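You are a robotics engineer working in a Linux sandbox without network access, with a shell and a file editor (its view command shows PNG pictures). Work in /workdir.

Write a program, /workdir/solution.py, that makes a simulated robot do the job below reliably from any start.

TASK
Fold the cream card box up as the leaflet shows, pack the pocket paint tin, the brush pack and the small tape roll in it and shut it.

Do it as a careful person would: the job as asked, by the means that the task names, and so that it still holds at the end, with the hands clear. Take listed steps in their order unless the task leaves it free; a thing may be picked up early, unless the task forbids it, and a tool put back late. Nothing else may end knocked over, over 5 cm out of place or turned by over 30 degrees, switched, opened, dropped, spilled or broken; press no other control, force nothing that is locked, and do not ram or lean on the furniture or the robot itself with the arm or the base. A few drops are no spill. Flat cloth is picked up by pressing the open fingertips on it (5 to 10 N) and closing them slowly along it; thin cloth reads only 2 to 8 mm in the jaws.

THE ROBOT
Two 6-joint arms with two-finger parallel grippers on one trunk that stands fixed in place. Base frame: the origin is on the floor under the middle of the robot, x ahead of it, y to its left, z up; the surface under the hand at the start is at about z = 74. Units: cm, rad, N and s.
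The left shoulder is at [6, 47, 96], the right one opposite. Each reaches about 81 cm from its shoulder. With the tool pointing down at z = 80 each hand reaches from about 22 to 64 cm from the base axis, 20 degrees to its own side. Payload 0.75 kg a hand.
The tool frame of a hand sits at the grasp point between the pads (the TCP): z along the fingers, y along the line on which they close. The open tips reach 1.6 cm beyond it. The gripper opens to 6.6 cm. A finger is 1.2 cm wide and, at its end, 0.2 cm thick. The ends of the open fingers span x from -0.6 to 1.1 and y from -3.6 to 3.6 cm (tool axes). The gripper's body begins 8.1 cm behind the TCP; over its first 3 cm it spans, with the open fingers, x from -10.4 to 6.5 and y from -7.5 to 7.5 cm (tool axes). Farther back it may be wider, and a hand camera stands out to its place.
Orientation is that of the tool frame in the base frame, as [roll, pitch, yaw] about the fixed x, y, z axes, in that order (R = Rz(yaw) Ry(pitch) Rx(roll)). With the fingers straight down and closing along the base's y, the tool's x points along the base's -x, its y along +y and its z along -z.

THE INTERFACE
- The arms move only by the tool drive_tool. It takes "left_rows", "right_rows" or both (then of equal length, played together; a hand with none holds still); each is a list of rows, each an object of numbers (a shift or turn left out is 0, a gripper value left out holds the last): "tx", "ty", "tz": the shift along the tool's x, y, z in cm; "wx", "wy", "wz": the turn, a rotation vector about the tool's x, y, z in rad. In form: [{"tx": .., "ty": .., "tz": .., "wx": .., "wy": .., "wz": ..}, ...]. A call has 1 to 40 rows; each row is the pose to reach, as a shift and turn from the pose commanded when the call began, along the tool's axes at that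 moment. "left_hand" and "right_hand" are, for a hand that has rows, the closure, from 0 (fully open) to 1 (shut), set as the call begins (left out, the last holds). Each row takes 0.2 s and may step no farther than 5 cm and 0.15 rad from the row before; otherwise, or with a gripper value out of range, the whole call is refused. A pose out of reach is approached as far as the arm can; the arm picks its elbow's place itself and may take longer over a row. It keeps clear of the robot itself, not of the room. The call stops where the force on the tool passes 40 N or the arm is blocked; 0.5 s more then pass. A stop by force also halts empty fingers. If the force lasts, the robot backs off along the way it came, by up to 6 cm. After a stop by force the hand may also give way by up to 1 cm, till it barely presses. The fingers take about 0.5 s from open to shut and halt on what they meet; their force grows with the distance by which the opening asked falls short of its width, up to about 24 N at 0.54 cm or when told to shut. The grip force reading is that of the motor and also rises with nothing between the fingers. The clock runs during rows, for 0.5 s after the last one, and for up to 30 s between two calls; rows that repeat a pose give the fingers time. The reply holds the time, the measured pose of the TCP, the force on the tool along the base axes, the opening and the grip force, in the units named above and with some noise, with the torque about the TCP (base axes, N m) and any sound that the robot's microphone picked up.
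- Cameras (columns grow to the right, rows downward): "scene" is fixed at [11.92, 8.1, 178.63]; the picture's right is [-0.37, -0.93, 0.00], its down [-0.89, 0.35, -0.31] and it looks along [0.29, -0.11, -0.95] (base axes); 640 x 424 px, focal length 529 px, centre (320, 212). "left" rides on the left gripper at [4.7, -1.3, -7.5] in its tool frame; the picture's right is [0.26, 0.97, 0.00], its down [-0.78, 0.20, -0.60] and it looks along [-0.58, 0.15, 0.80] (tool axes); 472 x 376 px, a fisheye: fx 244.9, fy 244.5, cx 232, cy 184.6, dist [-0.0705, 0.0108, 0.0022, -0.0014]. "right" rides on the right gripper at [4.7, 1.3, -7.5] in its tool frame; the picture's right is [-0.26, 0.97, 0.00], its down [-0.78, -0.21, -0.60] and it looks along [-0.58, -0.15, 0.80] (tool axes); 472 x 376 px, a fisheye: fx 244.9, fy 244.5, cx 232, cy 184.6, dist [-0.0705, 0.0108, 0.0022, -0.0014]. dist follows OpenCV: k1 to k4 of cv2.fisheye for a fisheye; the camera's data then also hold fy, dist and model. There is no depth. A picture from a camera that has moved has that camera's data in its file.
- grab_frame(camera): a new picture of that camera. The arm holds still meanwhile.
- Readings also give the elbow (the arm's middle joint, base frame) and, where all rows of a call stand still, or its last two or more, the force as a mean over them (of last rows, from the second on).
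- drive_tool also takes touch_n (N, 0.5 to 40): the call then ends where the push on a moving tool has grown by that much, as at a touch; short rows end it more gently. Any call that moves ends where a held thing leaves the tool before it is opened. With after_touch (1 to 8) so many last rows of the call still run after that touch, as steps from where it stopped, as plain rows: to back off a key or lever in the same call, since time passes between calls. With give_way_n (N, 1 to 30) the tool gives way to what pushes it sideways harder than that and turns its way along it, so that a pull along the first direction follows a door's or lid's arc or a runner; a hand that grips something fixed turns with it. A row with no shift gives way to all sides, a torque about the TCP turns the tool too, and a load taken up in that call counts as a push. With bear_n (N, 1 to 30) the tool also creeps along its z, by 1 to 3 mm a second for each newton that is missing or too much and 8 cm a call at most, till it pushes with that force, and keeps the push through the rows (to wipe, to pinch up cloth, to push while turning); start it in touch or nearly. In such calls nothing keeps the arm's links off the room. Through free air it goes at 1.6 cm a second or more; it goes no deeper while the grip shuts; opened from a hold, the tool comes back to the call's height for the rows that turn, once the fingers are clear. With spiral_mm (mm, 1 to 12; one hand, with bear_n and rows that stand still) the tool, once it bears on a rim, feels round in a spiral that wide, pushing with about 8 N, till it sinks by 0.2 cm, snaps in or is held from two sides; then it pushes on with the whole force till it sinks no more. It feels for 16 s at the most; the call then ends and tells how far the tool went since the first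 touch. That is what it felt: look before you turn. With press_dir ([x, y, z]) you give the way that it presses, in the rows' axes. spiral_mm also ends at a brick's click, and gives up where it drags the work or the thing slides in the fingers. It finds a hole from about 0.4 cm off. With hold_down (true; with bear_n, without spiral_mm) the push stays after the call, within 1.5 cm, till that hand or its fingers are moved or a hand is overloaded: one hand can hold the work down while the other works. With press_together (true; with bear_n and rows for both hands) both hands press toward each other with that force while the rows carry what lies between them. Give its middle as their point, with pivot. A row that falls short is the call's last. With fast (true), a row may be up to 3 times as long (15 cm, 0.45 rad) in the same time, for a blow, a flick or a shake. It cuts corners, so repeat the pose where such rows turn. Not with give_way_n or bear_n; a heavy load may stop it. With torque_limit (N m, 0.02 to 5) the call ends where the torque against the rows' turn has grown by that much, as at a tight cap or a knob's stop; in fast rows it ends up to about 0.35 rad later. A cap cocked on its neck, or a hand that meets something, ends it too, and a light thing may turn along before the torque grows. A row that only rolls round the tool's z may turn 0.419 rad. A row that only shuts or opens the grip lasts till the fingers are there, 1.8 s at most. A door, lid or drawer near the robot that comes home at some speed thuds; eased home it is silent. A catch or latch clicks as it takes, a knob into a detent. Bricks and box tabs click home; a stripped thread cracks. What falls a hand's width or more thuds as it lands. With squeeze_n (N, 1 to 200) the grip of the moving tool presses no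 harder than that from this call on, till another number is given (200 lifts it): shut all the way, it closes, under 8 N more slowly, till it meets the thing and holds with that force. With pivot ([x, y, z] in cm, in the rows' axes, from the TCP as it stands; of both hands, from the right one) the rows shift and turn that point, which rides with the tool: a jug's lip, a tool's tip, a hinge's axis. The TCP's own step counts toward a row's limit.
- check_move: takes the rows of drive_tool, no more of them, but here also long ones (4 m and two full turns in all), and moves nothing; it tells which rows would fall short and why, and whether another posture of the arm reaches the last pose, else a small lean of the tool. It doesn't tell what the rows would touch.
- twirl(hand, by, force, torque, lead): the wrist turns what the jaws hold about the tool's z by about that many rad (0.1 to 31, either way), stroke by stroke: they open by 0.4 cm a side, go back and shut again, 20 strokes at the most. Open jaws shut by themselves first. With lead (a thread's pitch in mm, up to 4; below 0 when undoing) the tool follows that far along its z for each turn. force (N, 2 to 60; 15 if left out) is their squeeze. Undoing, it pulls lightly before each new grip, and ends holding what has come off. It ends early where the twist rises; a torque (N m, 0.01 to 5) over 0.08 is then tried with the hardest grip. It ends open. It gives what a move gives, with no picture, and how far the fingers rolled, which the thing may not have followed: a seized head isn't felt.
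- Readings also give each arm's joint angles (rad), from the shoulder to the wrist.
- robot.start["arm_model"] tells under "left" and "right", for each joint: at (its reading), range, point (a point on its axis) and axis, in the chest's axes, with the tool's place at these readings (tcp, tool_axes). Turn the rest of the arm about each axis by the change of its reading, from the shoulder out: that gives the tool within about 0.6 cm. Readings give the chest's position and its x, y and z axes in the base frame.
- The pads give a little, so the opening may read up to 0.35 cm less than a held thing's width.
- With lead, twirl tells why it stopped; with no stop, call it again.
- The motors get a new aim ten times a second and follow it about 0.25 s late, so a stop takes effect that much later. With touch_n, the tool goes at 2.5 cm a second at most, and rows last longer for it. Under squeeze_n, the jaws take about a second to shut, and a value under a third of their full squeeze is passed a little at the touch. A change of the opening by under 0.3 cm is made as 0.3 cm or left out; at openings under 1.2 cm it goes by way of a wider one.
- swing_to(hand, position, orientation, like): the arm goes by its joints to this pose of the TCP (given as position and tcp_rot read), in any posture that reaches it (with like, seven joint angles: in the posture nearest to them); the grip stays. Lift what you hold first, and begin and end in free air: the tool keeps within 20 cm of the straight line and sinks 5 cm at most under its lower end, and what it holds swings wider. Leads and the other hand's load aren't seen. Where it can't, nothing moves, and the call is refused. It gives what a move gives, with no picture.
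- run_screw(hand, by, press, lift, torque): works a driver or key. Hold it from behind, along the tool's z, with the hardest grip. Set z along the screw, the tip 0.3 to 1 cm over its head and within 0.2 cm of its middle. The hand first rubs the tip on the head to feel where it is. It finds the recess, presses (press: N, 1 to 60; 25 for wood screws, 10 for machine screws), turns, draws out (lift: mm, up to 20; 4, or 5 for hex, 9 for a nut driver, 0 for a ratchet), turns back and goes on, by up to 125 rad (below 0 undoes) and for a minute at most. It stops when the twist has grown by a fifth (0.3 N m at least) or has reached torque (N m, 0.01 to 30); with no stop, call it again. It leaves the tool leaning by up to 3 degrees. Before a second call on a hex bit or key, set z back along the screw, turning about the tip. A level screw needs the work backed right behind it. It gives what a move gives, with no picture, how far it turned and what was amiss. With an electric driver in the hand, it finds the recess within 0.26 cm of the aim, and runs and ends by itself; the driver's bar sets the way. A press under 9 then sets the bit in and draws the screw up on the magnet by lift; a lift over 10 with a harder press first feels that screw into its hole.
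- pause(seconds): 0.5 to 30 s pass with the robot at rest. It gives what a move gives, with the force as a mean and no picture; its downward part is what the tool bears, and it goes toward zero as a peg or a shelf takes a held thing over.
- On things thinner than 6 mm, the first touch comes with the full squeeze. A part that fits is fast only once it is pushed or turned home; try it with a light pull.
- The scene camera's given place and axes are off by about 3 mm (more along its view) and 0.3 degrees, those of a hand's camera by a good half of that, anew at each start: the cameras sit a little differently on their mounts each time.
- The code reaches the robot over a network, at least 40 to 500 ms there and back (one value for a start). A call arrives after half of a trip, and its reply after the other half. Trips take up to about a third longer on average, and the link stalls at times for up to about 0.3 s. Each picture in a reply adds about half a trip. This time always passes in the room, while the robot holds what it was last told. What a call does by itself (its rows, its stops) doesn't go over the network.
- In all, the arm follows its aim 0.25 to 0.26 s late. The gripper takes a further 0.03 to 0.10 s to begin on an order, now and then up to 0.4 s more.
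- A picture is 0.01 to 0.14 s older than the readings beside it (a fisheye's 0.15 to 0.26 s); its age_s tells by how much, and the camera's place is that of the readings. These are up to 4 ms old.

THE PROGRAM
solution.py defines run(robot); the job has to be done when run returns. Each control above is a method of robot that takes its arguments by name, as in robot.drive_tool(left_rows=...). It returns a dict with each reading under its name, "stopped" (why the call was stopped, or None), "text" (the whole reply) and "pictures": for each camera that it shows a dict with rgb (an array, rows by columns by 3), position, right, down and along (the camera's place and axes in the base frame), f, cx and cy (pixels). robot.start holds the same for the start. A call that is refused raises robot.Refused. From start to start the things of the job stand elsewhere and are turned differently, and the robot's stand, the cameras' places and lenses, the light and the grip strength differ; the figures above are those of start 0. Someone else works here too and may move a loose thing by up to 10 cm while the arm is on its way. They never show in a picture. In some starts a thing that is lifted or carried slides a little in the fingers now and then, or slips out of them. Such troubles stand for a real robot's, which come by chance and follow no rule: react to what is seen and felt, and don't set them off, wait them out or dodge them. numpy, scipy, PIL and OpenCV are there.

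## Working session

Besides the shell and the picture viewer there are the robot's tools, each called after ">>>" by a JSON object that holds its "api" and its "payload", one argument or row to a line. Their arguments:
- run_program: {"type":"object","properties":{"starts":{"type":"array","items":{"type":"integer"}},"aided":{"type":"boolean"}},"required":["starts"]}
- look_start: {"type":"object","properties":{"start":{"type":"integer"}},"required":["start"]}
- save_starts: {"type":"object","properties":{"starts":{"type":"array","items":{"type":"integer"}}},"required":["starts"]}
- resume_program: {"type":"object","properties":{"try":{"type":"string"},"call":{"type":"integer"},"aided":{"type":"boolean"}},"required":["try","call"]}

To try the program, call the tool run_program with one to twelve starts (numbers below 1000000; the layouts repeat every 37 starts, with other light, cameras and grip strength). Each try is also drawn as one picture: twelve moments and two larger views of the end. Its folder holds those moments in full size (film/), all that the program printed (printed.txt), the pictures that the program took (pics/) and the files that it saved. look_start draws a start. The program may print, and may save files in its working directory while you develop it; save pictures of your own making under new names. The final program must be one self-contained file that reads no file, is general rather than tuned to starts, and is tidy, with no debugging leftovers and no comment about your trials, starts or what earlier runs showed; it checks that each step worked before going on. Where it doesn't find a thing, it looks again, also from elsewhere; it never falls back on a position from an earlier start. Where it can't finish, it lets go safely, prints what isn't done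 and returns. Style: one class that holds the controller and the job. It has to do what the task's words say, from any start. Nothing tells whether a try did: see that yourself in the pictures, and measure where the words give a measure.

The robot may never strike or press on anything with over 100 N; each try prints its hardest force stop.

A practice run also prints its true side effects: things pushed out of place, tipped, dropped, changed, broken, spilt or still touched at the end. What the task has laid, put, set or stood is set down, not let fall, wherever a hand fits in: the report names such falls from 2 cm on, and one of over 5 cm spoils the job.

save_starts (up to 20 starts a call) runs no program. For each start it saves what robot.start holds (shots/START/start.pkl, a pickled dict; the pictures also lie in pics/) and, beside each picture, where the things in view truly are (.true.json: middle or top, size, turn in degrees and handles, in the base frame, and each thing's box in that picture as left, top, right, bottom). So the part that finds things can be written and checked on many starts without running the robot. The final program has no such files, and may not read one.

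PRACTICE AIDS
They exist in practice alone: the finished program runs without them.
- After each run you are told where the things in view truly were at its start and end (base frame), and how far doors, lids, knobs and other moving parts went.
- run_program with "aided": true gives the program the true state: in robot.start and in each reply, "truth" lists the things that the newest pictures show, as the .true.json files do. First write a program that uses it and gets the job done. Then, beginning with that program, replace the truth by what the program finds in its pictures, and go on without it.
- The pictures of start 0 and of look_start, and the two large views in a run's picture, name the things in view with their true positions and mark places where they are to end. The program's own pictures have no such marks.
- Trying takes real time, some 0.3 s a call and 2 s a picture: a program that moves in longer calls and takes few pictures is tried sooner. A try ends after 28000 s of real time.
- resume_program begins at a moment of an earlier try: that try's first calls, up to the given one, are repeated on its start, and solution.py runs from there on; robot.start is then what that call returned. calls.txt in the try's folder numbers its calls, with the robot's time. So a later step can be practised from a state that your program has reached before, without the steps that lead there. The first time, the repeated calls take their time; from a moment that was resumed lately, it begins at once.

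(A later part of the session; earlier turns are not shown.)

```bash
cd /workdir/dev; cat p3.py
```

```text
    # ---- box model
    @property
    def O(self): return vec(*self.x[PLACE][:2], self.table)

    @property
    def B(self): return turn(W, np.degrees(self.x[PLACE][2]))

    @property
    def angle(self): return dict(zip(HINGES, np.degrees(self.x[FOLDS])))

    def at(self, u, v, w=0.): return self.O + self.B @ vec(u, v, w)

    def doubt(self, where, spread):
        """Forget how part of the estimate hangs together with the rest."""
        index = np.arange(len(self.x))[where]
        self.P[index, :] = 0; self.P[:, index] = 0; self.P[index, index] = np.square(spread)

    def placed(self, name, angles=None):
        """Rotation and shift that carry a panel from the flat blank to its place in the box frame."""
        parent, hinge, out, _ = PANELS[name]
        if parent is None: return np.eye(3), np.zeros(3)
        angles = angles or self.angle
        R, t = self.placed(parent, angles); own = turn(np.cross(out, W), angles[name]); pivot = vec(*hinge, .15)
        return R @ own, t + R @ (pivot - own @ pivot)

    def panel_block(self, name):
        R, t = self.placed(name); outline = np.array(PANELS[name][3]); lo, hi = outline.min(0), outline.max(0)
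        return self.at(*(R @ vec(*(lo + hi) / 2, .15) + t)), self.B @ R, vec(*(hi - lo) / 2, .15)

    def frames(self, angles=None):
        """Every panel's rotation and shift from the flat blank to the base frame."""
        angles, O, B = angles or self.angle, self.O, self.B
        own = [self.placed(n, angles) for n in PANELS]
        return np.array([B @ R for R, _ in own]), np.array([O + B @ t for _, t in own])

    # ---- seeing
    @staticmethod
    def given(picture):
        u, _, v = np.linalg.svd(np.column_stack([picture['right'], picture['down'], picture['along']]))
        return np.array(picture['position'], float), u @ v

    def view(self, name, picture=None):
        picture = picture or self.call('grab_frame', camera=name)['pictures'][name]
        rgb = np.float32(picture['rgb']) + 4; shade, warmth = np.log(rgb.mean(2)), np.log(rgb[..., 0] / rgb[..., 2])
        view = dict(picture, name=name, pose=self.given(picture), shade=blur(shade, .7), warmth=blur(warmth, 1), red=blur(np.log(rgb[..., 0] / rgb[..., 1]), 1))
        view['brown'] = blur(2 * warmth - shade / 2, .7) + 6 * blur(np.abs(blur(shade, .6) - blur(shade, 1.1)), 1)
        view['gloom'] = np.float32((view['shade'] < np.percentile(view['shade'], 96) - 1.2) & (view['warmth'] < np.median(view['warmth']) + .15))
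        view['robot'] = np.vstack([self.hand_balls(h)[:10] * [1, 1, 1, 1.15] if h == name else np.vstack([self.hand_balls(h), self.arm_balls(h)]) for h in HANDS])
        if name in HANDS:
            R = view['pose'][1] @ self.mount[name][1].T
            view['q'] = self.ik(name, view['pose'][0] - R @ self.mount[name][0], R)
        return view

    def eye(self, view):
        """Where the camera truly stood, by the present estimate."""
        name, (p, R) = view['name'], view['pose']
        if name in HANDS:
            (p0, R0, _), (p1, R1, _) = self.fk(name, view['q']), self.fk(name, view['q'] + self.x[JOINTS[name]] + self.x[SLACK])
            p, R = p1 + R1 @ R0.T @ (p - p0), R1 @ R0.T @ R
        seat = self.x[SEAT[name]]
        return p + R @ seat[:3], R @ exp_rot(seat[3:])

    @staticmethod
    def project(view, eye, points):
        d = (points - eye[0]) @ eye[1]
        if view.get('model') == 'fisheye':
            r = np.hypot(d[..., 0], d[..., 1]) + 1e-9; a = np.minimum(np.arctan2(r, d[..., 2]), 1.5)
            scale = a * np.polyval([*view['dist'][::-1], 1], a * a) / r
        else:
            scale = 1 / np.maximum(d[..., 2], 1e-3)
        return d[..., :2] * scale[..., None] * [view['f'], view.get('fy', view['f'])] + [view['cx'], view['cy']]

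    @staticmethod
    def sample(image, pixels): return map_coordinates(image, [pixels[..., 1], pixels[..., 0]], order=1, mode='nearest')

    @staticmethod
    def first_hit(frames, origin, points):
        """How far along the rays to points (1 is at the point) the card is first met."""
        o, d = (origin - frames[1])[:, None] @ frames[0], (points - origin) @ frames[0]
        s = (.15 - o[..., 2]) / (d[..., 2] + 1e-9)
        hit = o + d * s[..., None]; hit[..., 2] = 1
        return np.where((s > 0) & (HULLS @ hit.transpose(0, 2, 1) < 0).all(1), s, np.inf).min(0)

    def in_sight(self, view, X):
        """Which of the points X lie within the picture and not behind the robot."""
        eye = self.eye(view); ray = X - eye[0]; depth = np.linalg.norm(ray, axis=1); half = np.array(view['shade'].shape[::-1]) / 2
        centre = view['robot'][:, :3] - eye[0]; along = ray @ centre.T / depth[:, None]; s = np.clip(along, 0, depth[:, None])
        return ((np.abs(self.project(view, eye, X) - half) < half - 6).all(1) & (ray @ eye[1][:, 2] > .5 * depth)
                & (s * s - 2 * s * along + (centre**2).sum(1) > view['robot'][:, 3]**2).all(1))

    def outline(self, view, panels=slice(None), angles=None):
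        """The edges of panels that the view should show: panel, point in the blank, pixel, normal in the picture, and the width in pixels of
        the brown cut face (0 for an edge that shows as the card's border against the table)."""
        eye, frames, a = self.eye(view), self.frames(angles), angles or self.angle
        covered = [n.endswith('front ear') and a['front'] > 80 or n.endswith(('back ear', 'wing', 'flap', 'inner')) and a['back'] + a['lid'] > 160 for n in PANELS]
        panel, point, tangent, normal, cut = (e[np.isin(EDGES[0], np.setdiff1d(np.arange(len(PANELS))[panels], np.flatnonzero(covered)))] for e in EDGES)
        R = frames[0][panel]; X, tangent, normal = (np.einsum('nij,nj->ni', R, a) for a in (point, tangent, normal))
        X += frames[1][panel]; ray = X - eye[0]; depth = np.linalg.norm(ray, axis=1)
        across = np.cross(ray, tangent); across /= np.linalg.norm(across, axis=1)[:, None]
        across *= np.where((normal * across).sum(1) < 0, -1, 1)[:, None]
        rise = (R[:, :, 2] * across).sum(1); border = X + R[:, :, 2] * .15 * np.sign(rise)[:, None]
        probes = border + across * (.25 + depth[:, None] * .008), border + across * .06, border - across * .2, X + normal * .1
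        beside, near, within, on = self.first_hit(frames, eye[0], np.vstack(probes)).reshape(4, -1)
        clear = np.isinf(beside) & np.isinf(near)
        width = .3 * np.abs(rise) * view['f'] / depth * (cut & ((normal * ray).sum(1) < 0) & (beside > 1 + .8 / depth))
        lined = width > np.where(clear, 1.4, .7)
        X, point = np.where(lined[:, None], X, border), point + np.outer(.15 * np.sign(rise) * ~lined, W)
        pixel, along, beyond = self.project(view, eye, np.stack([X, X + .05 * tangent, X + .05 * across]))
        along -= pixel; length = np.linalg.norm(along, axis=1)
        n = along[:, ::-1] * [1, -1] / (length[:, None] + 1e-9); n *= np.sign(((beyond - pixel) * n).sum(1))[:, None]
        clear &= eye[0][0] + ray[:, 0] * (self.table - eye[0][2]) / ray[:, 2] > self.near + .4
        seen = np.where(lined, on > 1 - .6 / depth, clear & (within > 1 - 1 / depth)) & self.in_sight(view, X) & (length > .02 * view['f'] / depth)
        seen &= np.maximum(*(self.sample(view['gloom'], pixel + d * n) for d in (-4, 4))) < .5
        if (seen & ~lined).any(): seen &= lined | (self.sample(view['warmth'], pixel + 5 * n) < np.median(self.sample(view['warmth'], (pixel - 4 * n)[seen & ~lined])) + .14)
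        return panel[seen], point[seen], pixel[seen], n[seen], (width * lined)[seen]

    def contrast(self, view, pixel, n, width, reach):
        """How plainly an edge shows (1 and more: plainly) at half-pixel steps along the normals."""
        at = pixel[:, None] + np.arange(-reach - 3, reach + 3.1, .5)[None, :, None] * n[:, None]
        strength, lined = np.zeros((len(at), at.shape[1] - 12)), width > 0
        shade, warmth = (self.sample(view[k], at[~lined]) for k in ('shade', 'warmth'))
        step, tint = shade[:, 4:-8] - shade[:, 8:-4], warmth[:, 4:-8] - warmth[:, 8:-4]
        lighter, warmer = shade[:, :-12] - shade[:, 12:], warmth[:, :-12] - warmth[:, 12:]
        strength[~lined] = np.hypot(step, 2 * tint) * ((warmer > .08) | (warmer > -.03) & (lighter > .2)) * (lighter < 1.05) / .12
        at, n, width = at[lined, 6:-6], n[lined, None], width[lined, None, None]
        def brown(d): return sum(self.sample(view['brown'], at + d * n + t * n[..., ::-1] * [1, -1]) for t in (-1.5, 0, 1.5)) / 3
        middle = (brown(width * .22) + brown(width * -.22)) / 2
        a, b = (middle - brown(s * (width / 2 + 2.2)) for s in (1, -1))
        strength[lined] = (np.minimum(a, b) + .15 * np.abs(a - b) * (np.minimum(a, b) > 0)) / (.05 + .045 * np.minimum(width[..., 0], 3))
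        return strength

    def merit(self, view, panels=slice(None), angles=None, reach=1.5):
        """The number of edge points that the picture bears out, less the number that it denies; edges that fall together count once."""
        _, _, pixel, n, width = self.outline(view, panels, angles)
        strength = (self.contrast(view, pixel, n, width, reach) * (1 - .4 * np.linspace(-1, 1, int(4 * reach + 1))**2)).max(1, initial=0)
        return ((np.clip(strength, 0, 2) - 1) / np.exp(-cdist(pixel, pixel, 'sqeuclidean') / 14).sum(1)).sum()

    def slopes(self, view, panel, point, n):
        """Where points of the card lie along the normals n in the picture, and how that changes with the estimate."""
        eye, (Rs, ts), name = self.eye(view), self.frames(), view['name']
        X = np.einsum('nij,nj->ni', Rs[panel], point) + ts[panel]
        at = (self.project(view, eye, X) * n).sum(1)
        g = np.column_stack([(self.project(view, eye, X + d * 1e-3) * n).sum(1) - at for d in np.eye(3)]) * 1e3
        def spin(centre): return np.cross(X - centre, g)
        J = np.zeros((len(X), len(self.x)))
        J[:, SEAT[name]] = -np.hstack([g @ eye[1], spin(eye[0]) @ eye[1]])
        if name in HANDS:
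            tcp, _, arm = self.fk(name, view['q'] + self.x[JOINTS[name]])
            J[:, JOINTS[name]] = J[:, SLACK] = -np.hstack([g, spin(tcp)]) @ arm
        J[:, PLACE] = np.column_stack([g[:, :2], spin(self.O)[:, 2]])
        for i, (_, hinge, out, _) in enumerate(list(PANELS.values())[1:]):
            J[:, FOLDS.start + i] = spin(Rs[i + 1] @ vec(*hinge, .15) + ts[i + 1]) @ (Rs[i + 1] @ np.cross(out, W)) * CARRIES[panel, i]
        return at, J, np.linalg.norm(g, axis=1)

    def correct(self, prior, J, error, weight):
        """One step of the estimate toward what was measured; gives the covariance after it."""
        H = J.T @ (J * weight[:, None])
        after = np.linalg.solve(np.eye(len(prior)) + self.P @ H, self.P)
        self.x = prior + after @ (J.T @ (weight * error) + H @ (self.x - prior))
        return (after + after.T) / 2

    def align(self, view, prior, reaches, panels):
        """Draw the model's edges onto the picture's. Gives the covariance and, for the points that should be seen, their panels,
        whether they agree, and how much each tells of the box's place along u and along v."""
        for reach in reaches:
            panel, point, pixel, n, width = self.outline(view, panels)
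            if len(pixel) < 8: return self.P, panel, panel < 0, pixel * 0
            strength = self.contrast(view, pixel, n, width, reach)
            best = np.clip((strength * (1 - .5 * np.linspace(-1, 1, strength.shape[1])**2)).argmax(1), 1, strength.shape[1] - 2)
            a, b, c = (strength[np.arange(len(best)), best + k] for k in (-1, 0, 1))
            found = (b > 1) & (b >= a) & (b >= c)
            target = (pixel * n).sum(1) - reach + (best + np.clip((a - c) / (2 * a - 4 * b + 2 * c - 1e-6), -.5, .5)) / 2
            for _ in range(2):
                at, J, scale = self.slopes(view, panel, point, n)
                after = self.correct(prior, J, target - at, found / np.hypot(.7, .06 * scale)**2 / (1 + ((target - at) / (.3 * reach))**2)**2)
        return after, panel, found & (np.abs(target - at) < np.maximum(1.3, .11 * scale)), (J[:, PLACE][:, :2] @ self.B[:2, :2] / scale[:, None])**2

    def observe(self, view, tries=1, panels=slice(None), least=20):
        """Update the estimate if the picture bears the model out (True). False if it denies the model, None if it leaves that open."""
        self.doubt(SLACK, vec(1.5, 2, 2.5, 4, 5, 4) * 1e-3)
        prior, results = self.x.copy(), []
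        panel, point, _, n, _ = self.outline(view, panels)
        view['slack'] = np.zeros(6)
        if len(panel) < 8: return None
        J = self.slopes(view, panel, point, n)[1]
        spread = np.sqrt(np.percentile(((J @ self.P) * J).sum(1), 80))
        reaches = [r for r in (26, 18, 12, 8, 5) if r < 3.5 * spread + 2] + [3, 3]
        sizes, modes = np.linalg.eigh(self.P @ J.T @ J @ self.P)
        kicks = [self.P @ J.T @ J @ m for m in modes.T[::-1][:3]]
        kicks = [k * 1.2 * spread / np.sqrt(np.mean((J @ k)**2) + 1e-12) * s for k in kicks for s in (1, -1)]
        for kick in ([0] + kicks)[:tries]:
            self.x = prior + kick
            after, panel, agree, share = self.align(view, prior, reaches, panels)
            results.append(((agree - .3).sum(), self.x, after, panel, agree, share))
            if (agree - .85).sum() > 0 and agree.sum() > 40: break
        _, x, after, panel, agree, share = max(results, key=lambda r: r[0])
        denied = ((agree - .4) @ share < -2.5).any()
        good = not denied and agree.sum() > max(.55 * len(agree), least)
        self.note('see', view['name'], agree.sum(), len(agree), len(results), 'spread %.1f' % spread, '' if good else 'DENIED' if denied else 'OPEN')
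        self.x, self.P = (x, after) if good else (prior, self.P)
        view['slack'], view['agreed'] = self.x[SLACK].copy(), np.bincount(panel, agree, len(PANELS))
        self.x[SLACK] = 0
        return True if good else False if denied else None

    def trials(self, name):
        """The angles at which a panel, and those that bend with it, may have been left."""
        def rolled(front, roll):
            rim = np.interp(roll, (0, 50, 90, 118, 180), (0, 4, 14, 38, 88))
            return dict(front=front, rim=rim, inner=roll - rim)
        if name == 'inner': return [rolled(self.angle['front'], roll) for roll in range(0, 130, 3)]
        if name == 'front':
            return ([rolled(0, roll) for roll in range(0, 80, 4)] + [rolled(front, roll) for front in (15, 28, 36, 42, 46, 49, 52, 55, 59) for roll in range(20, 130, 5)]
                    + [rolled(front, 180) for front in (86, 88, 90)])
        if name == 'back':
            flap = min(self.angle['flap'], 64)
            return ([dict(back=back, lid=lid, flap=flap) for back in range(0, 49, 2) for lid in range(0, 57 if back > 42 else back // 2 + 1, 2)]
                    + [dict(back=88, lid=lid, flap=88) for lid in (78, 83, 88, 93) if self.angle['lid'] > 70])
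        return [{name: a} for a in np.arange(-50 * name.endswith(' ear'), 121, 2.5)]

    def bend(self, **angles):
        for name, a in angles.items(): self.x[FOLDS.start + HINGES.index(name)] = np.radians(a)

    def read_hinge(self, view, name):
        """Set a hinge to the angle that the picture bears out best."""
        own = np.array([n == name or name in lineage(n) and not n.endswith(' ear') for n in PANELS])
        self.x[SLACK], angle, peaks, fits, trials = view['slack'], self.angle, [], [], self.trials(name)
        def surprise(t): return min(sum(abs(t[n] - angle[n]) for n in t) / 10, 3)
        for trial in sorted(trials, key=lambda t: surprise(t) - self.merit(view, own, angle | t, 1.5 + (len(t) > 1))):
            if len(peaks) < 3 * len(trials[0]) and all(max(abs(trial[n] - p.get(n, 90)) for n in trial) > 7 for p in peaks): peaks.append(trial)
        before = self.x.copy(); self.doubt(FOLDS, .04 * own[1:])
        for peak in peaks:
            self.x = before.copy(); self.bend(**peak)
            self.align(view, self.x.copy(), (3, 3), own)
            fits.append((self.merit(view) - surprise(peak), self.x[FOLDS]))
        self.x = before; self.x[FOLDS], self.x[SLACK] = max(fits, key=lambda f: f[0])[1], 0

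    def take_in(self, view, names, spread, lost=False):
        """Read from a picture where the box lies and how far the named panels are bent; gives the verdict as observe does."""
        before, ears = self.x.copy(), [n for n in HINGES if n.endswith(' ear') and PANELS[n][0] in names and self.angle[n] < -10 and n not in names]
        known = np.array([not set(names) & set(lineage(n)) for n in PANELS])
        self.doubt(PLACE, spread); self.doubt(FOLDS, .015 * (np.abs(self.x[FOLDS]) > .1))
        seen = bool(self.search(view, np.degrees(self.x[PLACE][2]) + np.arange(-45, 46, 3), known)) if lost else self.observe(view, 7, known, 12)
        if names and seen is not False:
            for name in [*names, *ears]: self.read_hinge(view, name)
            self.doubt(PLACE, (.12, .12, .008) if seen else spread)
            self.doubt(FOLDS, [.04 if set(names) & set(lineage(n)) else .025 * (abs(a) > 5) for n, a in self.angle.items()])
            seen = self.observe(view, 1, least=15)
        if not seen: self.x = before
        return seen

    def plan(self, view, image, height, grid):
        """The picture as a map of the level plane at a height over the table."""
        pixels = np.float32(self.project(view, self.eye(view), np.dstack([*grid, np.full_like(grid[0], self.table + height)])))
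        return cv2.remap(image, pixels, None, cv2.INTER_LINEAR, borderMode=cv2.BORDER_REPLICATE)

    def search(self, view, yaws, panels=slice(None)):
        """Find the box anywhere on the table by its outline."""
        cell, half = .4, 90
        grid = np.meshgrid(np.arange(-20, 110, cell), np.arange(-70, 90, cell))
        shade, warmth = (self.plan(view, view[k], .2, grid) for k in ('shade', 'warmth'))
        floor = np.percentile(shade[100:280, 110:220], 90) - 1.
        gx, gy = (cv2.Sobel(np.maximum(shade, floor) + 2 * warmth, cv2.CV_32F, *d) / 8 for d in ((1, 0), (0, 1)))
        size = np.hypot(gx, gy) + .06; gx, gy = blur(gx / size, 1), blur(gy / size, 1)
        eye, best = self.eye(view)[0], (-np.inf,)
        for yaw in yaws:
            self.x[PLACE][2] = np.radians(yaw); shape = np.zeros((2 * half + 1,) * 2, np.uint8)
            for R, t, panel in zip(*self.frames(), PANELS.values()):
                X = np.column_stack([panel[3], np.full(len(panel[3]), .15)]) @ R.T + t
                X = eye + (X - eye) * ((self.table + .2 - eye[2]) / (X[:, 2:] - eye[2]))
                cv2.fillPoly(shape, [np.int32(((X - self.O)[:, :2] / cell + half) * 16)], 255, cv2.LINE_AA, 4)
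            score = sum(cv2.filter2D(g, -1, cv2.Sobel(np.float32(shape), cv2.CV_32F, *d)) for g, d in ((gx, (1, 0)), (gy, (0, 1))))
            i = np.unravel_index(score.argmax(), score.shape)
            if score[i] > best[0]: best = score[i], grid[0][i], grid[1][i], np.radians(yaw)
        self.x[PLACE] = best[1:]; self.doubt(PLACE, (.6, .6, .03))
        return self.observe(view, 7, panels)

    def finger_corner(self, view, pixel):
        x, y = np.round(pixel).astype(int) - 16
        patch = cv2.resize(np.float32(view['rgb'][y:y + 32, x:x + 32]).mean(2), None, fx=4, fy=4, interpolation=cv2.INTER_CUBIC)
        dark, light = np.percentile(patch[-12:], 15), np.percentile(patch[:12], 10)
        labels = cv2.connectedComponents(np.uint8(patch < dark + min(light - dark, 90) / 2))[1]
        rows, columns = np.nonzero(labels == np.bincount(labels[-1], minlength=2)[1:].argmax() + 1)
        if light < dark + 30 or not len(rows) or rows.min() < 4: return vec(np.nan, np.nan)
        return (vec(columns[rows <= rows.min() + 1].mean(), rows.min()) + .5) / 4 - .5 + [x, y]

    def seat_camera(self, h, views):
        """Tell how the camera sits on the hand from where it shows the open fingers' corners."""
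        p, R = self.mount[h]
        def pixels(seat): return self.project(views[0], (p + R @ seat[:3], R @ exp_rot(seat[3:])), CORNERS)
        seen = np.array([np.ravel([self.finger_corner(v, c) for c in pixels(np.zeros(6))]) for v in views])
        if (np.isfinite(seen).sum(0) < 2).any(): return
        seat, J = self.x[SEAT[h]], np.zeros((4, len(self.x)))
        J[:, SEAT[h]] = np.column_stack([(pixels(seat + d) - pixels(seat)).ravel() * 1e4 for d in np.eye(6) * 1e-4])
        self.P = self.correct(self.x.copy(), J, np.nanmedian(seen, 0) - pixels(seat).ravel(), np.full(4, 1.5))

    def calibrate(self, h):
        """Look at the flat blank from several postures, which tells how far the arm's joints are off their readings."""
        views, agreed = [self.view(h, self.robot.start['pictures'][h])], 0
        self.park(HANDS[h == 'left'])
        for u, v, w, roll, tilt, way in ((0, 0, 15, 0, 0, 0), (-7, 8, 10, -80, 20, 80), (-7, -9, 9, 0, 25, 0), (7, -6, 9, 90, 25, -50), (7, 9, 8, 0, 30, 40),
                                         (0, 6, 7, -80, 5, 0), (-6, 0, 8, 100, 20, -90), (0, 16, 12, 45, 10, 0), (-5, -5, 13, -45, 20, 40), (3, 0, 12, 0, 25, 0)):
            p = self.at(u, v, w); home = self.toward(h, p)
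            wanted = lean(turn(W, way) @ home, tilt) @ upright(turn(W, roll - 90) @ home)
            options = [(np.degrees(np.linalg.norm(log_rot(wanted.T @ R))) + d * 3, [(p + home * d, R), (p + home * d - 1.2 * W, R)], None)
                       for _, R in self.attitudes(h, p) for d in (0, 5, 10, 15)]
            self.travel(h, *self.ranked(h, options, 6.6, avoid=self.hand_balls(HANDS[h == 'left']))[0][1][0], grip=6.6)
            self.settle(h, -1.2 * W); self.wait(.5)
            views.append(self.view(h)); agreed += bool(self.observe(views[-1], 7))
            if agreed == 7: break
        self.seat_camera(h, views)
        self.goal[h] = self.tip(h)
        self.gauge(h); self.park(h)
        return agreed >= 4

    def table_map(self, view, xs, ys):
        """The colours (shade, warmth, redness) on a grid over the table, and where the view shows neither robot nor box."""
        X = np.dstack([*np.meshgrid(xs, ys, indexing='ij'), np.full((len(xs), len(ys)), self.table)]).reshape(-1, 3)
        pixel = self.project(view, self.eye(view), X)
        free = self.in_sight(view, X) & np.isinf(self.first_hit(self.frames(), self.eye(view)[0], X))
        return np.column_stack([self.sample(view[k], pixel) for k in ('shade', 'warmth', 'red')]).reshape(len(xs), -1, 3), free.reshape(len(xs), -1)

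    def bare(self, view):
        """The bare table's colour in a view."""
        colour, free = self.table_map(view, np.arange(self.near + 1, self.far - 1), np.arange(self.right + 1, self.right + 55))
        return np.median(colour[free], 0) if free.sum() > 20 else np.full(3, np.nan)

    def measure_table(self, views):
        """Find the table's near and right edges and the foot of the leaflet."""
        xs, ys = np.arange(6, 90, .4), np.arange(-60, 50, .4)
        votes = paper = 0
        for view in views:
            colour, free = self.table_map(view, xs, ys); shade, warmth, _ = np.moveaxis(colour - self.bare(view), 2, 0)
            votes = votes + free * np.isfinite(shade) * np.where((np.abs(warmth) < .11) & (shade > -.65) & (shade < .27), 1., -1.)
            paper = paper + free * np.isfinite(shade) * np.where((np.abs(warmth) < .35) & (shade > .22), 1., -1.)
        def rise(profile, places, low, high):
            step = np.convolve(profile, np.r_[np.linspace(.5, 1, 9), 0, -np.linspace(1, .5, 9)], 'same')
            return places[np.where((places > low) & (places < high), step, -np.inf).argmax()]
        def rows(low, high): return votes[:, (ys > low) & (ys < high)].sum(1)
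        def columns(low, high): return votes[(xs > low) & (xs < high)].sum(0)
        self.near = rise(rows(self.O[1] - 28, self.O[1] + 5), xs, 14, self.O[0] - 5)
        self.right = rise(columns(self.near + 2, self.near + 32), ys, -52, self.O[1] - 18)
        self.far = rise(-rows(self.right + 20, self.right + 50), xs, self.near + 28, self.near + 55)
        end = rise(paper[(xs > self.far + .5) & (xs < self.far + 6)].sum(0), ys, self.right + 7, self.right + 30)
        tilt = lean(U, 15)
        self.blocks = [(vec(self.far, end + 25, self.table) + tilt @ vec(4, 0, 16), tilt, vec(4, 25, 18)), (vec(0, 0, self.table), np.eye(3), vec(17.7, 70, 11.3))]
        self.note('table', np.round([self.near, self.right, self.far, end], 1))

    def item_block(self, name):
        x, y, yaw = self.items[name]
        return vec(x, y, self.table + SIZES[name][2] / 2), turn(W, yaw), SIZES[name] / 2

    def spot(self, view, name):
        """A thing's pose (x, y, turn), found by its colour and fitted to its silhouette; None if the view doesn't show it well."""
        size, cell, eye = SIZES[name], .12, self.eye(view)[0]
        xs, ys = np.arange(self.near - 4, self.far + 20, cell), np.arange(self.right - 4, self.right + 66, cell)
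        warmth, red = (self.plan(view, view[k], size[2], np.meshgrid(xs, ys)) - b for k, b in zip(('warmth', 'red'), self.bare(view)[1:]))
        mask = {'paint tin': warmth < -.24, 'brush pack': (red > .42) & (warmth < 1.75 * red), 'tape roll': (warmth - red > .34) & (red < .45 * (warmth - red))}[name]
        mask = cv2.morphologyEx(cv2.morphologyEx(np.uint8(mask), cv2.MORPH_OPEN, np.ones((2, 2))), cv2.MORPH_CLOSE, np.ones((9, 9)))
        ways = np.array([heading(a)[:2] for a in range(0, 360, 10)]).T
        best = .2, None
        for contour in cv2.findContours(mask, cv2.RETR_EXTERNAL, cv2.CHAIN_APPROX_NONE)[0]:
            hull = cv2.convexHull(contour)
            if not .5 < cv2.contourArea(hull) * cell**2 / (size[0] * size[1]) < 2.2: continue
            points = hull[:, 0] * cell + [xs[0], ys[0]]; reach = (points @ ways).max(0)
            rim = np.column_stack([points[(points @ ways).argmax(0)] + .3 * ways.T, np.full(36, self.table + size[2])])
            shown = self.in_sight(view, rim) & (self.first_hit(self.frames(), eye, rim) > 1)
            if shown.sum() < 27: continue
            shrink = (eye[2] - self.table - size[2]) / (eye[2] - self.table)
            def misfit(a):
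                top = footprint(name, a)
                return ((np.vstack([top, eye[:2] + (top - eye[:2]) * shrink]) @ ways).max(0) + a[3] - reach)[shown]
            fit = min((least_squares(misfit, [*points.mean(0), yaw, 0], x_scale=[1, 1, 20, 1]) for yaw in (0, 60, 120)), key=lambda f: f.cost)
            error = np.hypot(fit.fun.std(), fit.x[3] * .4)
            self.note('fit', name, view['name'], np.round(fit.x, 2), round(fit.fun.std(), 2), shown.sum()) if error > .2 else 0
            if error < best[0] and fit.x[0] > self.near - 2 and fit.x[1] > self.right - 2: best = error, fit.x[:3] * [1, 1, name != 'tape roll']
        return best[1]
```

```bash
cd /workdir/dev; cat p4.py
```

```text
    # ---- moving things about
    def slide(self, h, path, force=10):
        """Drag what the fingertip presses on through the points of path."""
        R, z = self.goal[h][1], self.goal[h][0][2]
        way = unit((path[0] - self.goal[h][0]) * vec(1, 1, 0))
        self.shift(h, way * .1, push=(way * .35 - W) * force, rows=2)
        self.move(h, [(vec(*p[:2], z), R) for p in path], step=.7, ease=2, push=(way * .35 - W) * force)
        self.shift(h, 0, push=-force * W, rows=2)

    def presser(self, hands, spots, path, avoid=None):
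        """Hand, point and attitude for pressing on one of spots (cost, u, v) and following path(point)."""
        ways = []
        for h in hands:
            options = [(extra + c, [(p, R)], (h, p, R)) for extra, u, v in spots for p in [self.at(u, v, .3)] if min(p[0], path(p)[-1][0]) > self.near + 2
                       for c, R in self.attitudes(h, p)]
            ways += [(cost + 20 * max(0, 1 - self.margin(h, [(x, R) for x in path(p)], 0, avoid)), (h, p, R))
                     for cost, _, (_, p, R) in self.ranked(h, options, 0, keep=40, avoid=avoid, panels=self.standing())]
        self.note('presser', round(min(w[0] for w in ways)))
        return min(ways, key=lambda w: w[0])[1]

    def turn_box(self):
        """Pin one end of the box with the right hand and swing the other round with the left."""
        yaw = np.degrees(self.x[PLACE][2])
        pins = [(0, 0, -15.5), (4, 0, -10.6)] if self.angle['front'] + abs(self.angle['inner']) < 8 else [(0, 0, -3), (2, 0, 0)]
        _, pin, R = self.presser(['right'], pins, lambda p: [p])
        def path(p): return [pin + turn(W, -a) @ (p - pin) for a in np.linspace(0, yaw * 1.05 + 2.5 * np.sign(yaw), 6)[1:]]
        spots = [(0, u, 10.6) for u in (-11, 11) if self.angle['far'] + self.angle['near'] < 5] + [(3, u, 25) for u in (-6, 0, 6)] + [(10, 0, 10.6)] * (pins[0][2] < -10)
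        _, p, S = self.presser(['left'], spots, path, self.balls('right', pin, R, 0))
        self.hold('right', pin, R, 4); self.hold('left', p, S, 11)
        self.slide('left', path(self.goal['left'][0]), 11)
        self.x[PLACE] = *(pin + turn(W, -yaw) @ (self.O - pin))[:2], 0
        self.let_go('left'); self.let_go('right')

    def drag_box(self, to):
        flat = [(0, 0, 10.6), (3, 0, 16), (0, 0, -3), (0, 0, 2)] + [(1, 0, -10.6)] * bool(self.angle['front'] < 5)
        h, p, R = self.presser(HANDS, flat, lambda p: [p + to - self.O])
        self.park(HANDS[h == 'left']); self.hold(h, p, R, 8)
        self.slide(h, [self.goal[h][0] + to - self.O], 8)
        self.x[PLACE][:2] = to[:2]
        self.let_go(h)

    def lead_box(self, to):
        """Take the finished tray by its double wall, which also sets it square."""
        h = 'right'
        def ends(R):
            p, back = self.at(0, -7.8, 3.1), self.B.T
            return [(p, R), (to + back @ (p - self.O), back @ R)]
        R = self.best(h, [(c, ends(R), R) for c, R in self.squared(self.B[:, 1])], 4)
        self.travel(h, ends(R)[0][0] - 7 * R[:, 2], R, grip=4, squeeze_n=200)
        self.look(h)
        start, end = ends(R)
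        self.move(h, [start], step=1.5, ease=2)
        self.grip(h, 0, rows=8, squeeze_n=16)
        if not .5 < self.gap(h) < 1.4: raise InterruptedError('the double wall is not in the fingers')
        self.move(h, [end], step=.8, swing=.02, ease=2, push=-1.5 * W)
        self.grip(h, 4, squeeze_n=200)
        self.shift(h, -6 * end[1][:, 2], step=1.5)
        self.x[PLACE] = *to[:2], 0

    def place_box(self, x, y, slack=1.1):
        """Bring the box to a place on the table, square to its edges."""
        self.place = x, y; to = vec(x, y, self.table)
        def askew(): return abs(np.degrees(self.x[PLACE][2])) > (6 if self.angle['far'] < 5 else 9) * slack**.5
        for _ in range(8):
            if not askew() and np.linalg.norm(to - self.O) < slack: return
            self.step('moving the box into reach', lambda: self.lead_box(to) if self.firm else self.turn_box() if askew() else self.drag_box(to))
        if np.linalg.norm(to - self.O) > 3: raise RuntimeError('moving the box into reach')

    def relocate(self, work, gap, cost):
        """If there is a free place where the work on the box is much better within reach, bring the box there and begin the step anew."""
        room = self.room_map([footprint(n, p) for n, p in self.items.items() if n not in self.packed])
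        Rs, ts = self.frames(); rim = (np.einsum('nij,nj->ni', Rs[EDGES[0]], EDGES[1]) + ts[EDGES[0]])[:, :2]
        best = cost - 16, None
        for x, y in itertools.product(np.arange(max(self.near + 7.5, 34), self.far - 15, 2), np.arange(max(self.right + 5.5, -17) if self.packed else max(self.right + 10, -8), self.right + 43, 2)):
            d = vec(x, y, self.table) - self.O; far = np.linalg.norm(d)
            if far < 1.5 or far > 13 or min(room(rim + d[:2] * t).min() for t in (.3, .6, 1)) < min(1.2, room(rim).min() - .1): continue
            for h in work:
                options = [(c + far, [(p + d, *rest) for p, *rest in poses], None) for c, poses, _ in work[h] if c + far < best[0]
                           and all(p[2] > self.table + 1.2 or p[0] + d[0] - 3.3 * abs(R[0, 1]) > self.near + 1 for p, R, *_ in poses)]
                best = min([best] + [(c, (x, y)) for c, *_ in self.ranked(h, options, gap)], key=lambda b: b[0])
        self.note('relocate', round(cost), best)
        if best[1]:
            self.place_box(*best[1])
            raise InterruptedError('the box has been brought into reach')

    def box_track(self, places):
        """The outlines that the box's panels cover as it is turned square and dragged through places."""
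        pin = self.at(0, -15.5); yaw = np.degrees(self.x[PLACE][2])
        poses = [(pin + turn(W, -a) @ (self.O - pin), yaw - a) for a in np.linspace(0, yaw, 4)]
        for x, y in places: poses += [(p, 0) for p in np.linspace(poses[-1][0], vec(x, y, 0), 8)]
        shapes = [(np.column_stack([p[3], np.zeros(len(p[3]))]) @ R.T + t) for n, p in PANELS.items() for R, t in [self.placed(n)]]
        return [(shape @ turn(W, a).T + p)[:, :2] for p, a in poses for shape in shapes]

    def room_map(self, outlines):
        """A function that tells how far points on the table lie from the outlines."""
        image = np.ones((400, 400), np.uint8)
        for outline in outlines: cv2.fillPoly(image, [np.int32((outline + [0, 55]) * 4 * 16)], 0, shift=4)
        distance = cv2.distanceTransform(image, cv2.DIST_L2, 5) / 4
        return lambda points: self.sample(distance, (points + [0, 55]) * 4)

    def stretch(self, places): return np.linalg.norm(places[..., :2] - self.arm['right']['point'][1][:2], axis=-1)

    def parking(self, name, items, room, reach, spacing):
        """The nearest pose for a thing, lying along x, that room finds clear and that keeps its distance from the other things."""
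        places = np.dstack(np.meshgrid(np.arange(self.near, self.far, .5), np.arange(self.right, self.right + 22, .5))).reshape(-1, 2)
        half = SIZES[name][:2] / 2
        shape = places[:, None] + np.dstack(np.meshgrid(np.linspace(-1, 1, 7), np.linspace(-1, 1, 3))).reshape(-1, 2) * half
        others = self.room_map([footprint(n, p) for n, p in items.items() if n != name])
        fingers = places[:, None] + [[0, half[1] + 1], [0, -half[1] - 1]]
        good = ((room(shape).min(1) > 0) & (others(shape).min(1) > spacing) & (others(fingers).min(1) > 1.8) & (self.stretch(places) < reach)
                & (places - half > [self.near + .6, self.right + .6]).all(1))
        if good.any(): return vec(*min(places[good], key=lambda p: np.linalg.norm(p - items[name][:2]) - min(p[1] - half[1] - self.right, 2)), 0)

    def plan_room(self, xs):
        """Choose where the box is folded, and the new places of the things that lie in the way."""
        plans = []
        for y in np.arange(min(3, self.right + 37.5), 18):
            pry = [footprint('tape roll', vec(xs[-1], y - 19.5, 0))]
            distance = self.room_map(self.box_track([(x, y) for x in xs]) + pry)
            for order in itertools.permutations(self.items):
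                items, moves = dict(self.items), []
                for name in order:
                    outline = footprint(name, items[name])
                    if distance(np.linspace(outline, np.roll(outline, 1, 0), 6)).min() > 1.3: continue
                    items[name] = self.parking(name, items, lambda p: distance(p) - 1.9, 61, 1.3)
                    if items[name] is None: break
                    moves.append((name, items[name]))
                else:
                    work = [4 + np.linalg.norm((p - self.items[n])[:2]) * .2 + (len(moves) - i) * .4 * max(self.stretch(self.items[n]) - 60, 0) for i, (n, p) in enumerate(moves)]
                    plans.append((y * 1.5 + max(y - 7, 0) * 3 + sum(work), y, moves))
            if plans and y > min(p[1] for p in plans) + 4: break
        if not plans: raise RuntimeError('there is no room to fold the box')
        return min(plans, key=lambda p: p[0])[1:]

    def look_down(self, x, y, height):
        R = upright(V); self.travel('right', self.reachable('right', vec(x, y, self.table + height), R), R, grip=6.6); self.wait(.5)
        return self.view('right')

    def find(self, name):
        """Look for a thing, first where it was seen last and then from other places."""
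        posts = [(self.near + dx, self.right + dy, 16) for dx, dy in ((6, 9), (22, 8), (34, 4), (12, 22), (26, 20))]
        for i, post in enumerate([None] + posts):
            if post is None and name not in self.items:
                pose = self.spot(self.overview(), name)
                if pose is None: continue
                self.items[name] = pose
            x, y, z = post or (*self.items[name][:2] - [7, 0], 12)
            view = self.look_down(max(x, 22), y, z)
            poses = {n: self.spot(view, n) for n in SIZES}
            self.items.update({n: p for n, p in poses.items() if p is not None})
            if poses[name] is not None: return
        raise RuntimeError(f'the {name} is not to be seen')

    def grasps(self, name, to, rise):
        """(cost, poses, tag) of the ways to take a thing and bring it to a pose."""
        pose, round_ = self.items[name], name == 'tape roll'
        for spin, tip, cant in itertools.product(range(0, 360, 30) if round_ else (0, 180), (0, 12, -12, 23, -23, 33, -33), (0, 6, -6)):
            G = turn(W, spin) @ lean(U, tip) @ lean(V, cant) @ upright(V)
            for change in range(-120, 121, 30) if round_ else (to[2] - pose[2] + 90) % 180 - 90 + vec(0, 180, -180):
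                def poses(G=G, change=change):
                    return [(vec(*(pose + (to - pose) * t)[:2], self.table + .5 + .5 * abs(G[2, 0]) + z), turn(W, pose[2] + change * t) @ G)
                            for t, z in ((0, 0), (0, rise), (.33, rise), (.67, rise), (1, rise), (1, .3 * (rise > 4)))]
                yield abs(tip) * .4 + abs(cant) * 1.5 + abs(change) * .02, poses, (G, change)

    def way_out(self, name, things):
        """The merit and the shift of the best slide among the box and things: it ends within easy reach and with room for the fingers."""
        room = self.room_map(self.box_track([])[:len(PANELS)] + [footprint(n, self.items[n]) for n in things])
        outline = footprint(name, self.items[name]); outline = np.linspace(outline, np.roll(outline, 1, 0), 5).reshape(-1, 2)
        def merit(d):
            clear = [room(outline + d[:2] * t).min() for t in np.linspace(0, 1, 8)]
            if min(clear) < min(clear[0], 1) - .1 or (outline + d[:2] < [self.near + .6, self.right + .6]).any(): return -np.inf
            return min(clear[-1], 3.5) * 3 - max(self.stretch(self.items[name] + d), 55) - np.linalg.norm(d) * .1
        d = max((heading(a) * r for a in range(0, 360, 15) for r in range(2, 17)), key=merit)
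        return merit(d), d

    def clear_lane(self, name):
        """Put aside the things that hem one in."""
        others = [n for n in SIZES if n != name and n not in self.packed]
        ideal, d = self.way_out(name, ())
        box = self.room_map(self.box_track([])[:len(PANELS)])
        lane = self.room_map([footprint(name, self.items[name] + d * t) for t in np.linspace(0, 1, 8)])
        for n in sorted(others, key=lambda n: self.stretch(self.items[n])) * 2:
            if self.way_out(name, others)[0] > ideal - 4: return
            outline = footprint(n, self.items[n])
            if lane(np.linspace(outline, np.roll(outline, 1, 0), 6)).min() > 2.5: continue
            to = self.parking(n, self.items, lambda p: np.minimum(box(p) - 2 - 1.4 * self.firm, lane(p) - 2.8), 59, 1.3)
            if to is not None and not self.carry(n, to, 2.4): self.fetch(n)

    def fetch(self, name):
        """Slide a thing that can't be taken where it lies to a better place."""
        h, p = 'right', vec(*self.items[name][:2], self.table + SIZES[name][2])
        merit, d = self.way_out(name, set(SIZES) - {name})
        if np.isinf(merit): raise RuntimeError(f'the {name} is hemmed in')
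        R = self.best(h, [(c, [(p, R), (p + d, R)], R) for c, R in self.attitudes(h, p)], 0, panels=self.standing())
        self.travel(h, p - 7 * R[:, 2], R, grip=6.6)
        p = vec(*self.confirm(name)[:2], p[2])
        self.grip(h, 0, rows=1, squeeze_n=200)
        self.press(h, p, 7); self.slide(h, [p + d], 7); self.let_go(h)
        self.items[name] += d

    def confirm(self, name):
        self.wait(.5)
        pose, known = self.spot(self.view('right'), name), self.items[name]
        if pose is None: raise InterruptedError(f'the {name} is not under the hand')
        pose[2] = known[2] + (pose[2] - known[2] + 90) % 180 - 90
        self.items[name] = pose
        if np.linalg.norm((pose - known) * [1, 1, .1]) > 1.5: raise InterruptedError(f'the {name} has moved')
        return pose

    def carry(self, name, to, rise, then=np.zeros(3)):
        """Take a thing, lift it by rise, lower it at to, slide it on by then and let it go. False if it can't be taken where it lies."""
        h, width = 'right', SIZES[name][1]
        opening = min(width + 1.9, 6.6)
        cost, poses, (G, change) = self.ranked(h, self.grasps(name, to, rise), width + .8, enough=.6, panels=self.standing(), items=set(self.items) - {name})[0]
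        self.note('grasp', name, round(cost), np.round(G[:, 2], 2), round(change))
        if cost > 45: return False
        (p, R), known = poses[0], self.items[name]
        self.travel(h, p - 7.5 * R[:, 2], R, grip=6.6, squeeze_n=200)
        pose = self.confirm(name)
        p, R = vec(*pose[:2], p[2]), turn(W, pose[2] - known[2]) @ R
        self.move(h, [(p - 3 * R[:, 2], R), (p, R)], step=.9, ease=2, grip=opening)
        self.grip(h, 0, rows=10, squeeze_n=8)
        if abs(self.gap(h) - width + .15) > .6: raise InterruptedError(f'the {name} is not in the fingers')
        self.load = name
        self.shift(h, rise * W, step=1.5)
        self.move(h, poses[2:5], step=2., ease=2)
        if self.gap(h) < width - .8: raise InterruptedError(f'the {name} has slipped')
        self.go(h, poses[5][0] + W * .5, step=1., ease=2)
        if then.any(): self.shift(h, then, step=.6, ease=2)
        self.shift(h, -.6 * W, step=.25, push=-1. * W)
        self.load = None
        self.grip(h, min(width + .7, 6.6), squeeze_n=200)
        self.shift(h, -8 * self.goal[h][1][:, 2], step=1.5)
        self.items[name] = vec(*(to + then)[:2], to[2])
        return True

    def bring(self, name, *how):
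        if not self.carry(name, *how): self.clear_lane(name); self.fetch(name)

    def make_room(self, xs):
        """Put aside what lies in the box's way; gives the y at which it is to be folded."""
        for _ in range(9):
            y, moves = self.plan_room(xs)
            self.note('room', y, moves)
            if not moves: return y
            try: self.bring(*moves[0], 2.4)
            except InterruptedError as why: self.back_off(why)
            self.find(moves[0][0])
        raise RuntimeError('making room for the box')

    def lies_packed(self, name):
        x, y, yaw = self.items[name]; u, v = ((footprint(name, self.items[name]) - self.O[:2]) @ self.B[:2, :2]).T
        return np.abs(u).max() < 7.2 and v.min() > -6.5 and v.max() < 8

    def pack(self, name):
        def put():
            u, v, yaw, short = BERTHS[name]
            self.bring(name, vec(*self.at(u, v - short)[:2], yaw + np.degrees(self.x[PLACE][2])), 6, self.B[:, 1] * short)
        self.find(name)
        self.attempt(f'packing the {name}', lambda: self.lies_packed(name), put, 6, lambda: (self.survey(), self.find(name)))
        self.packed.append(name)
```

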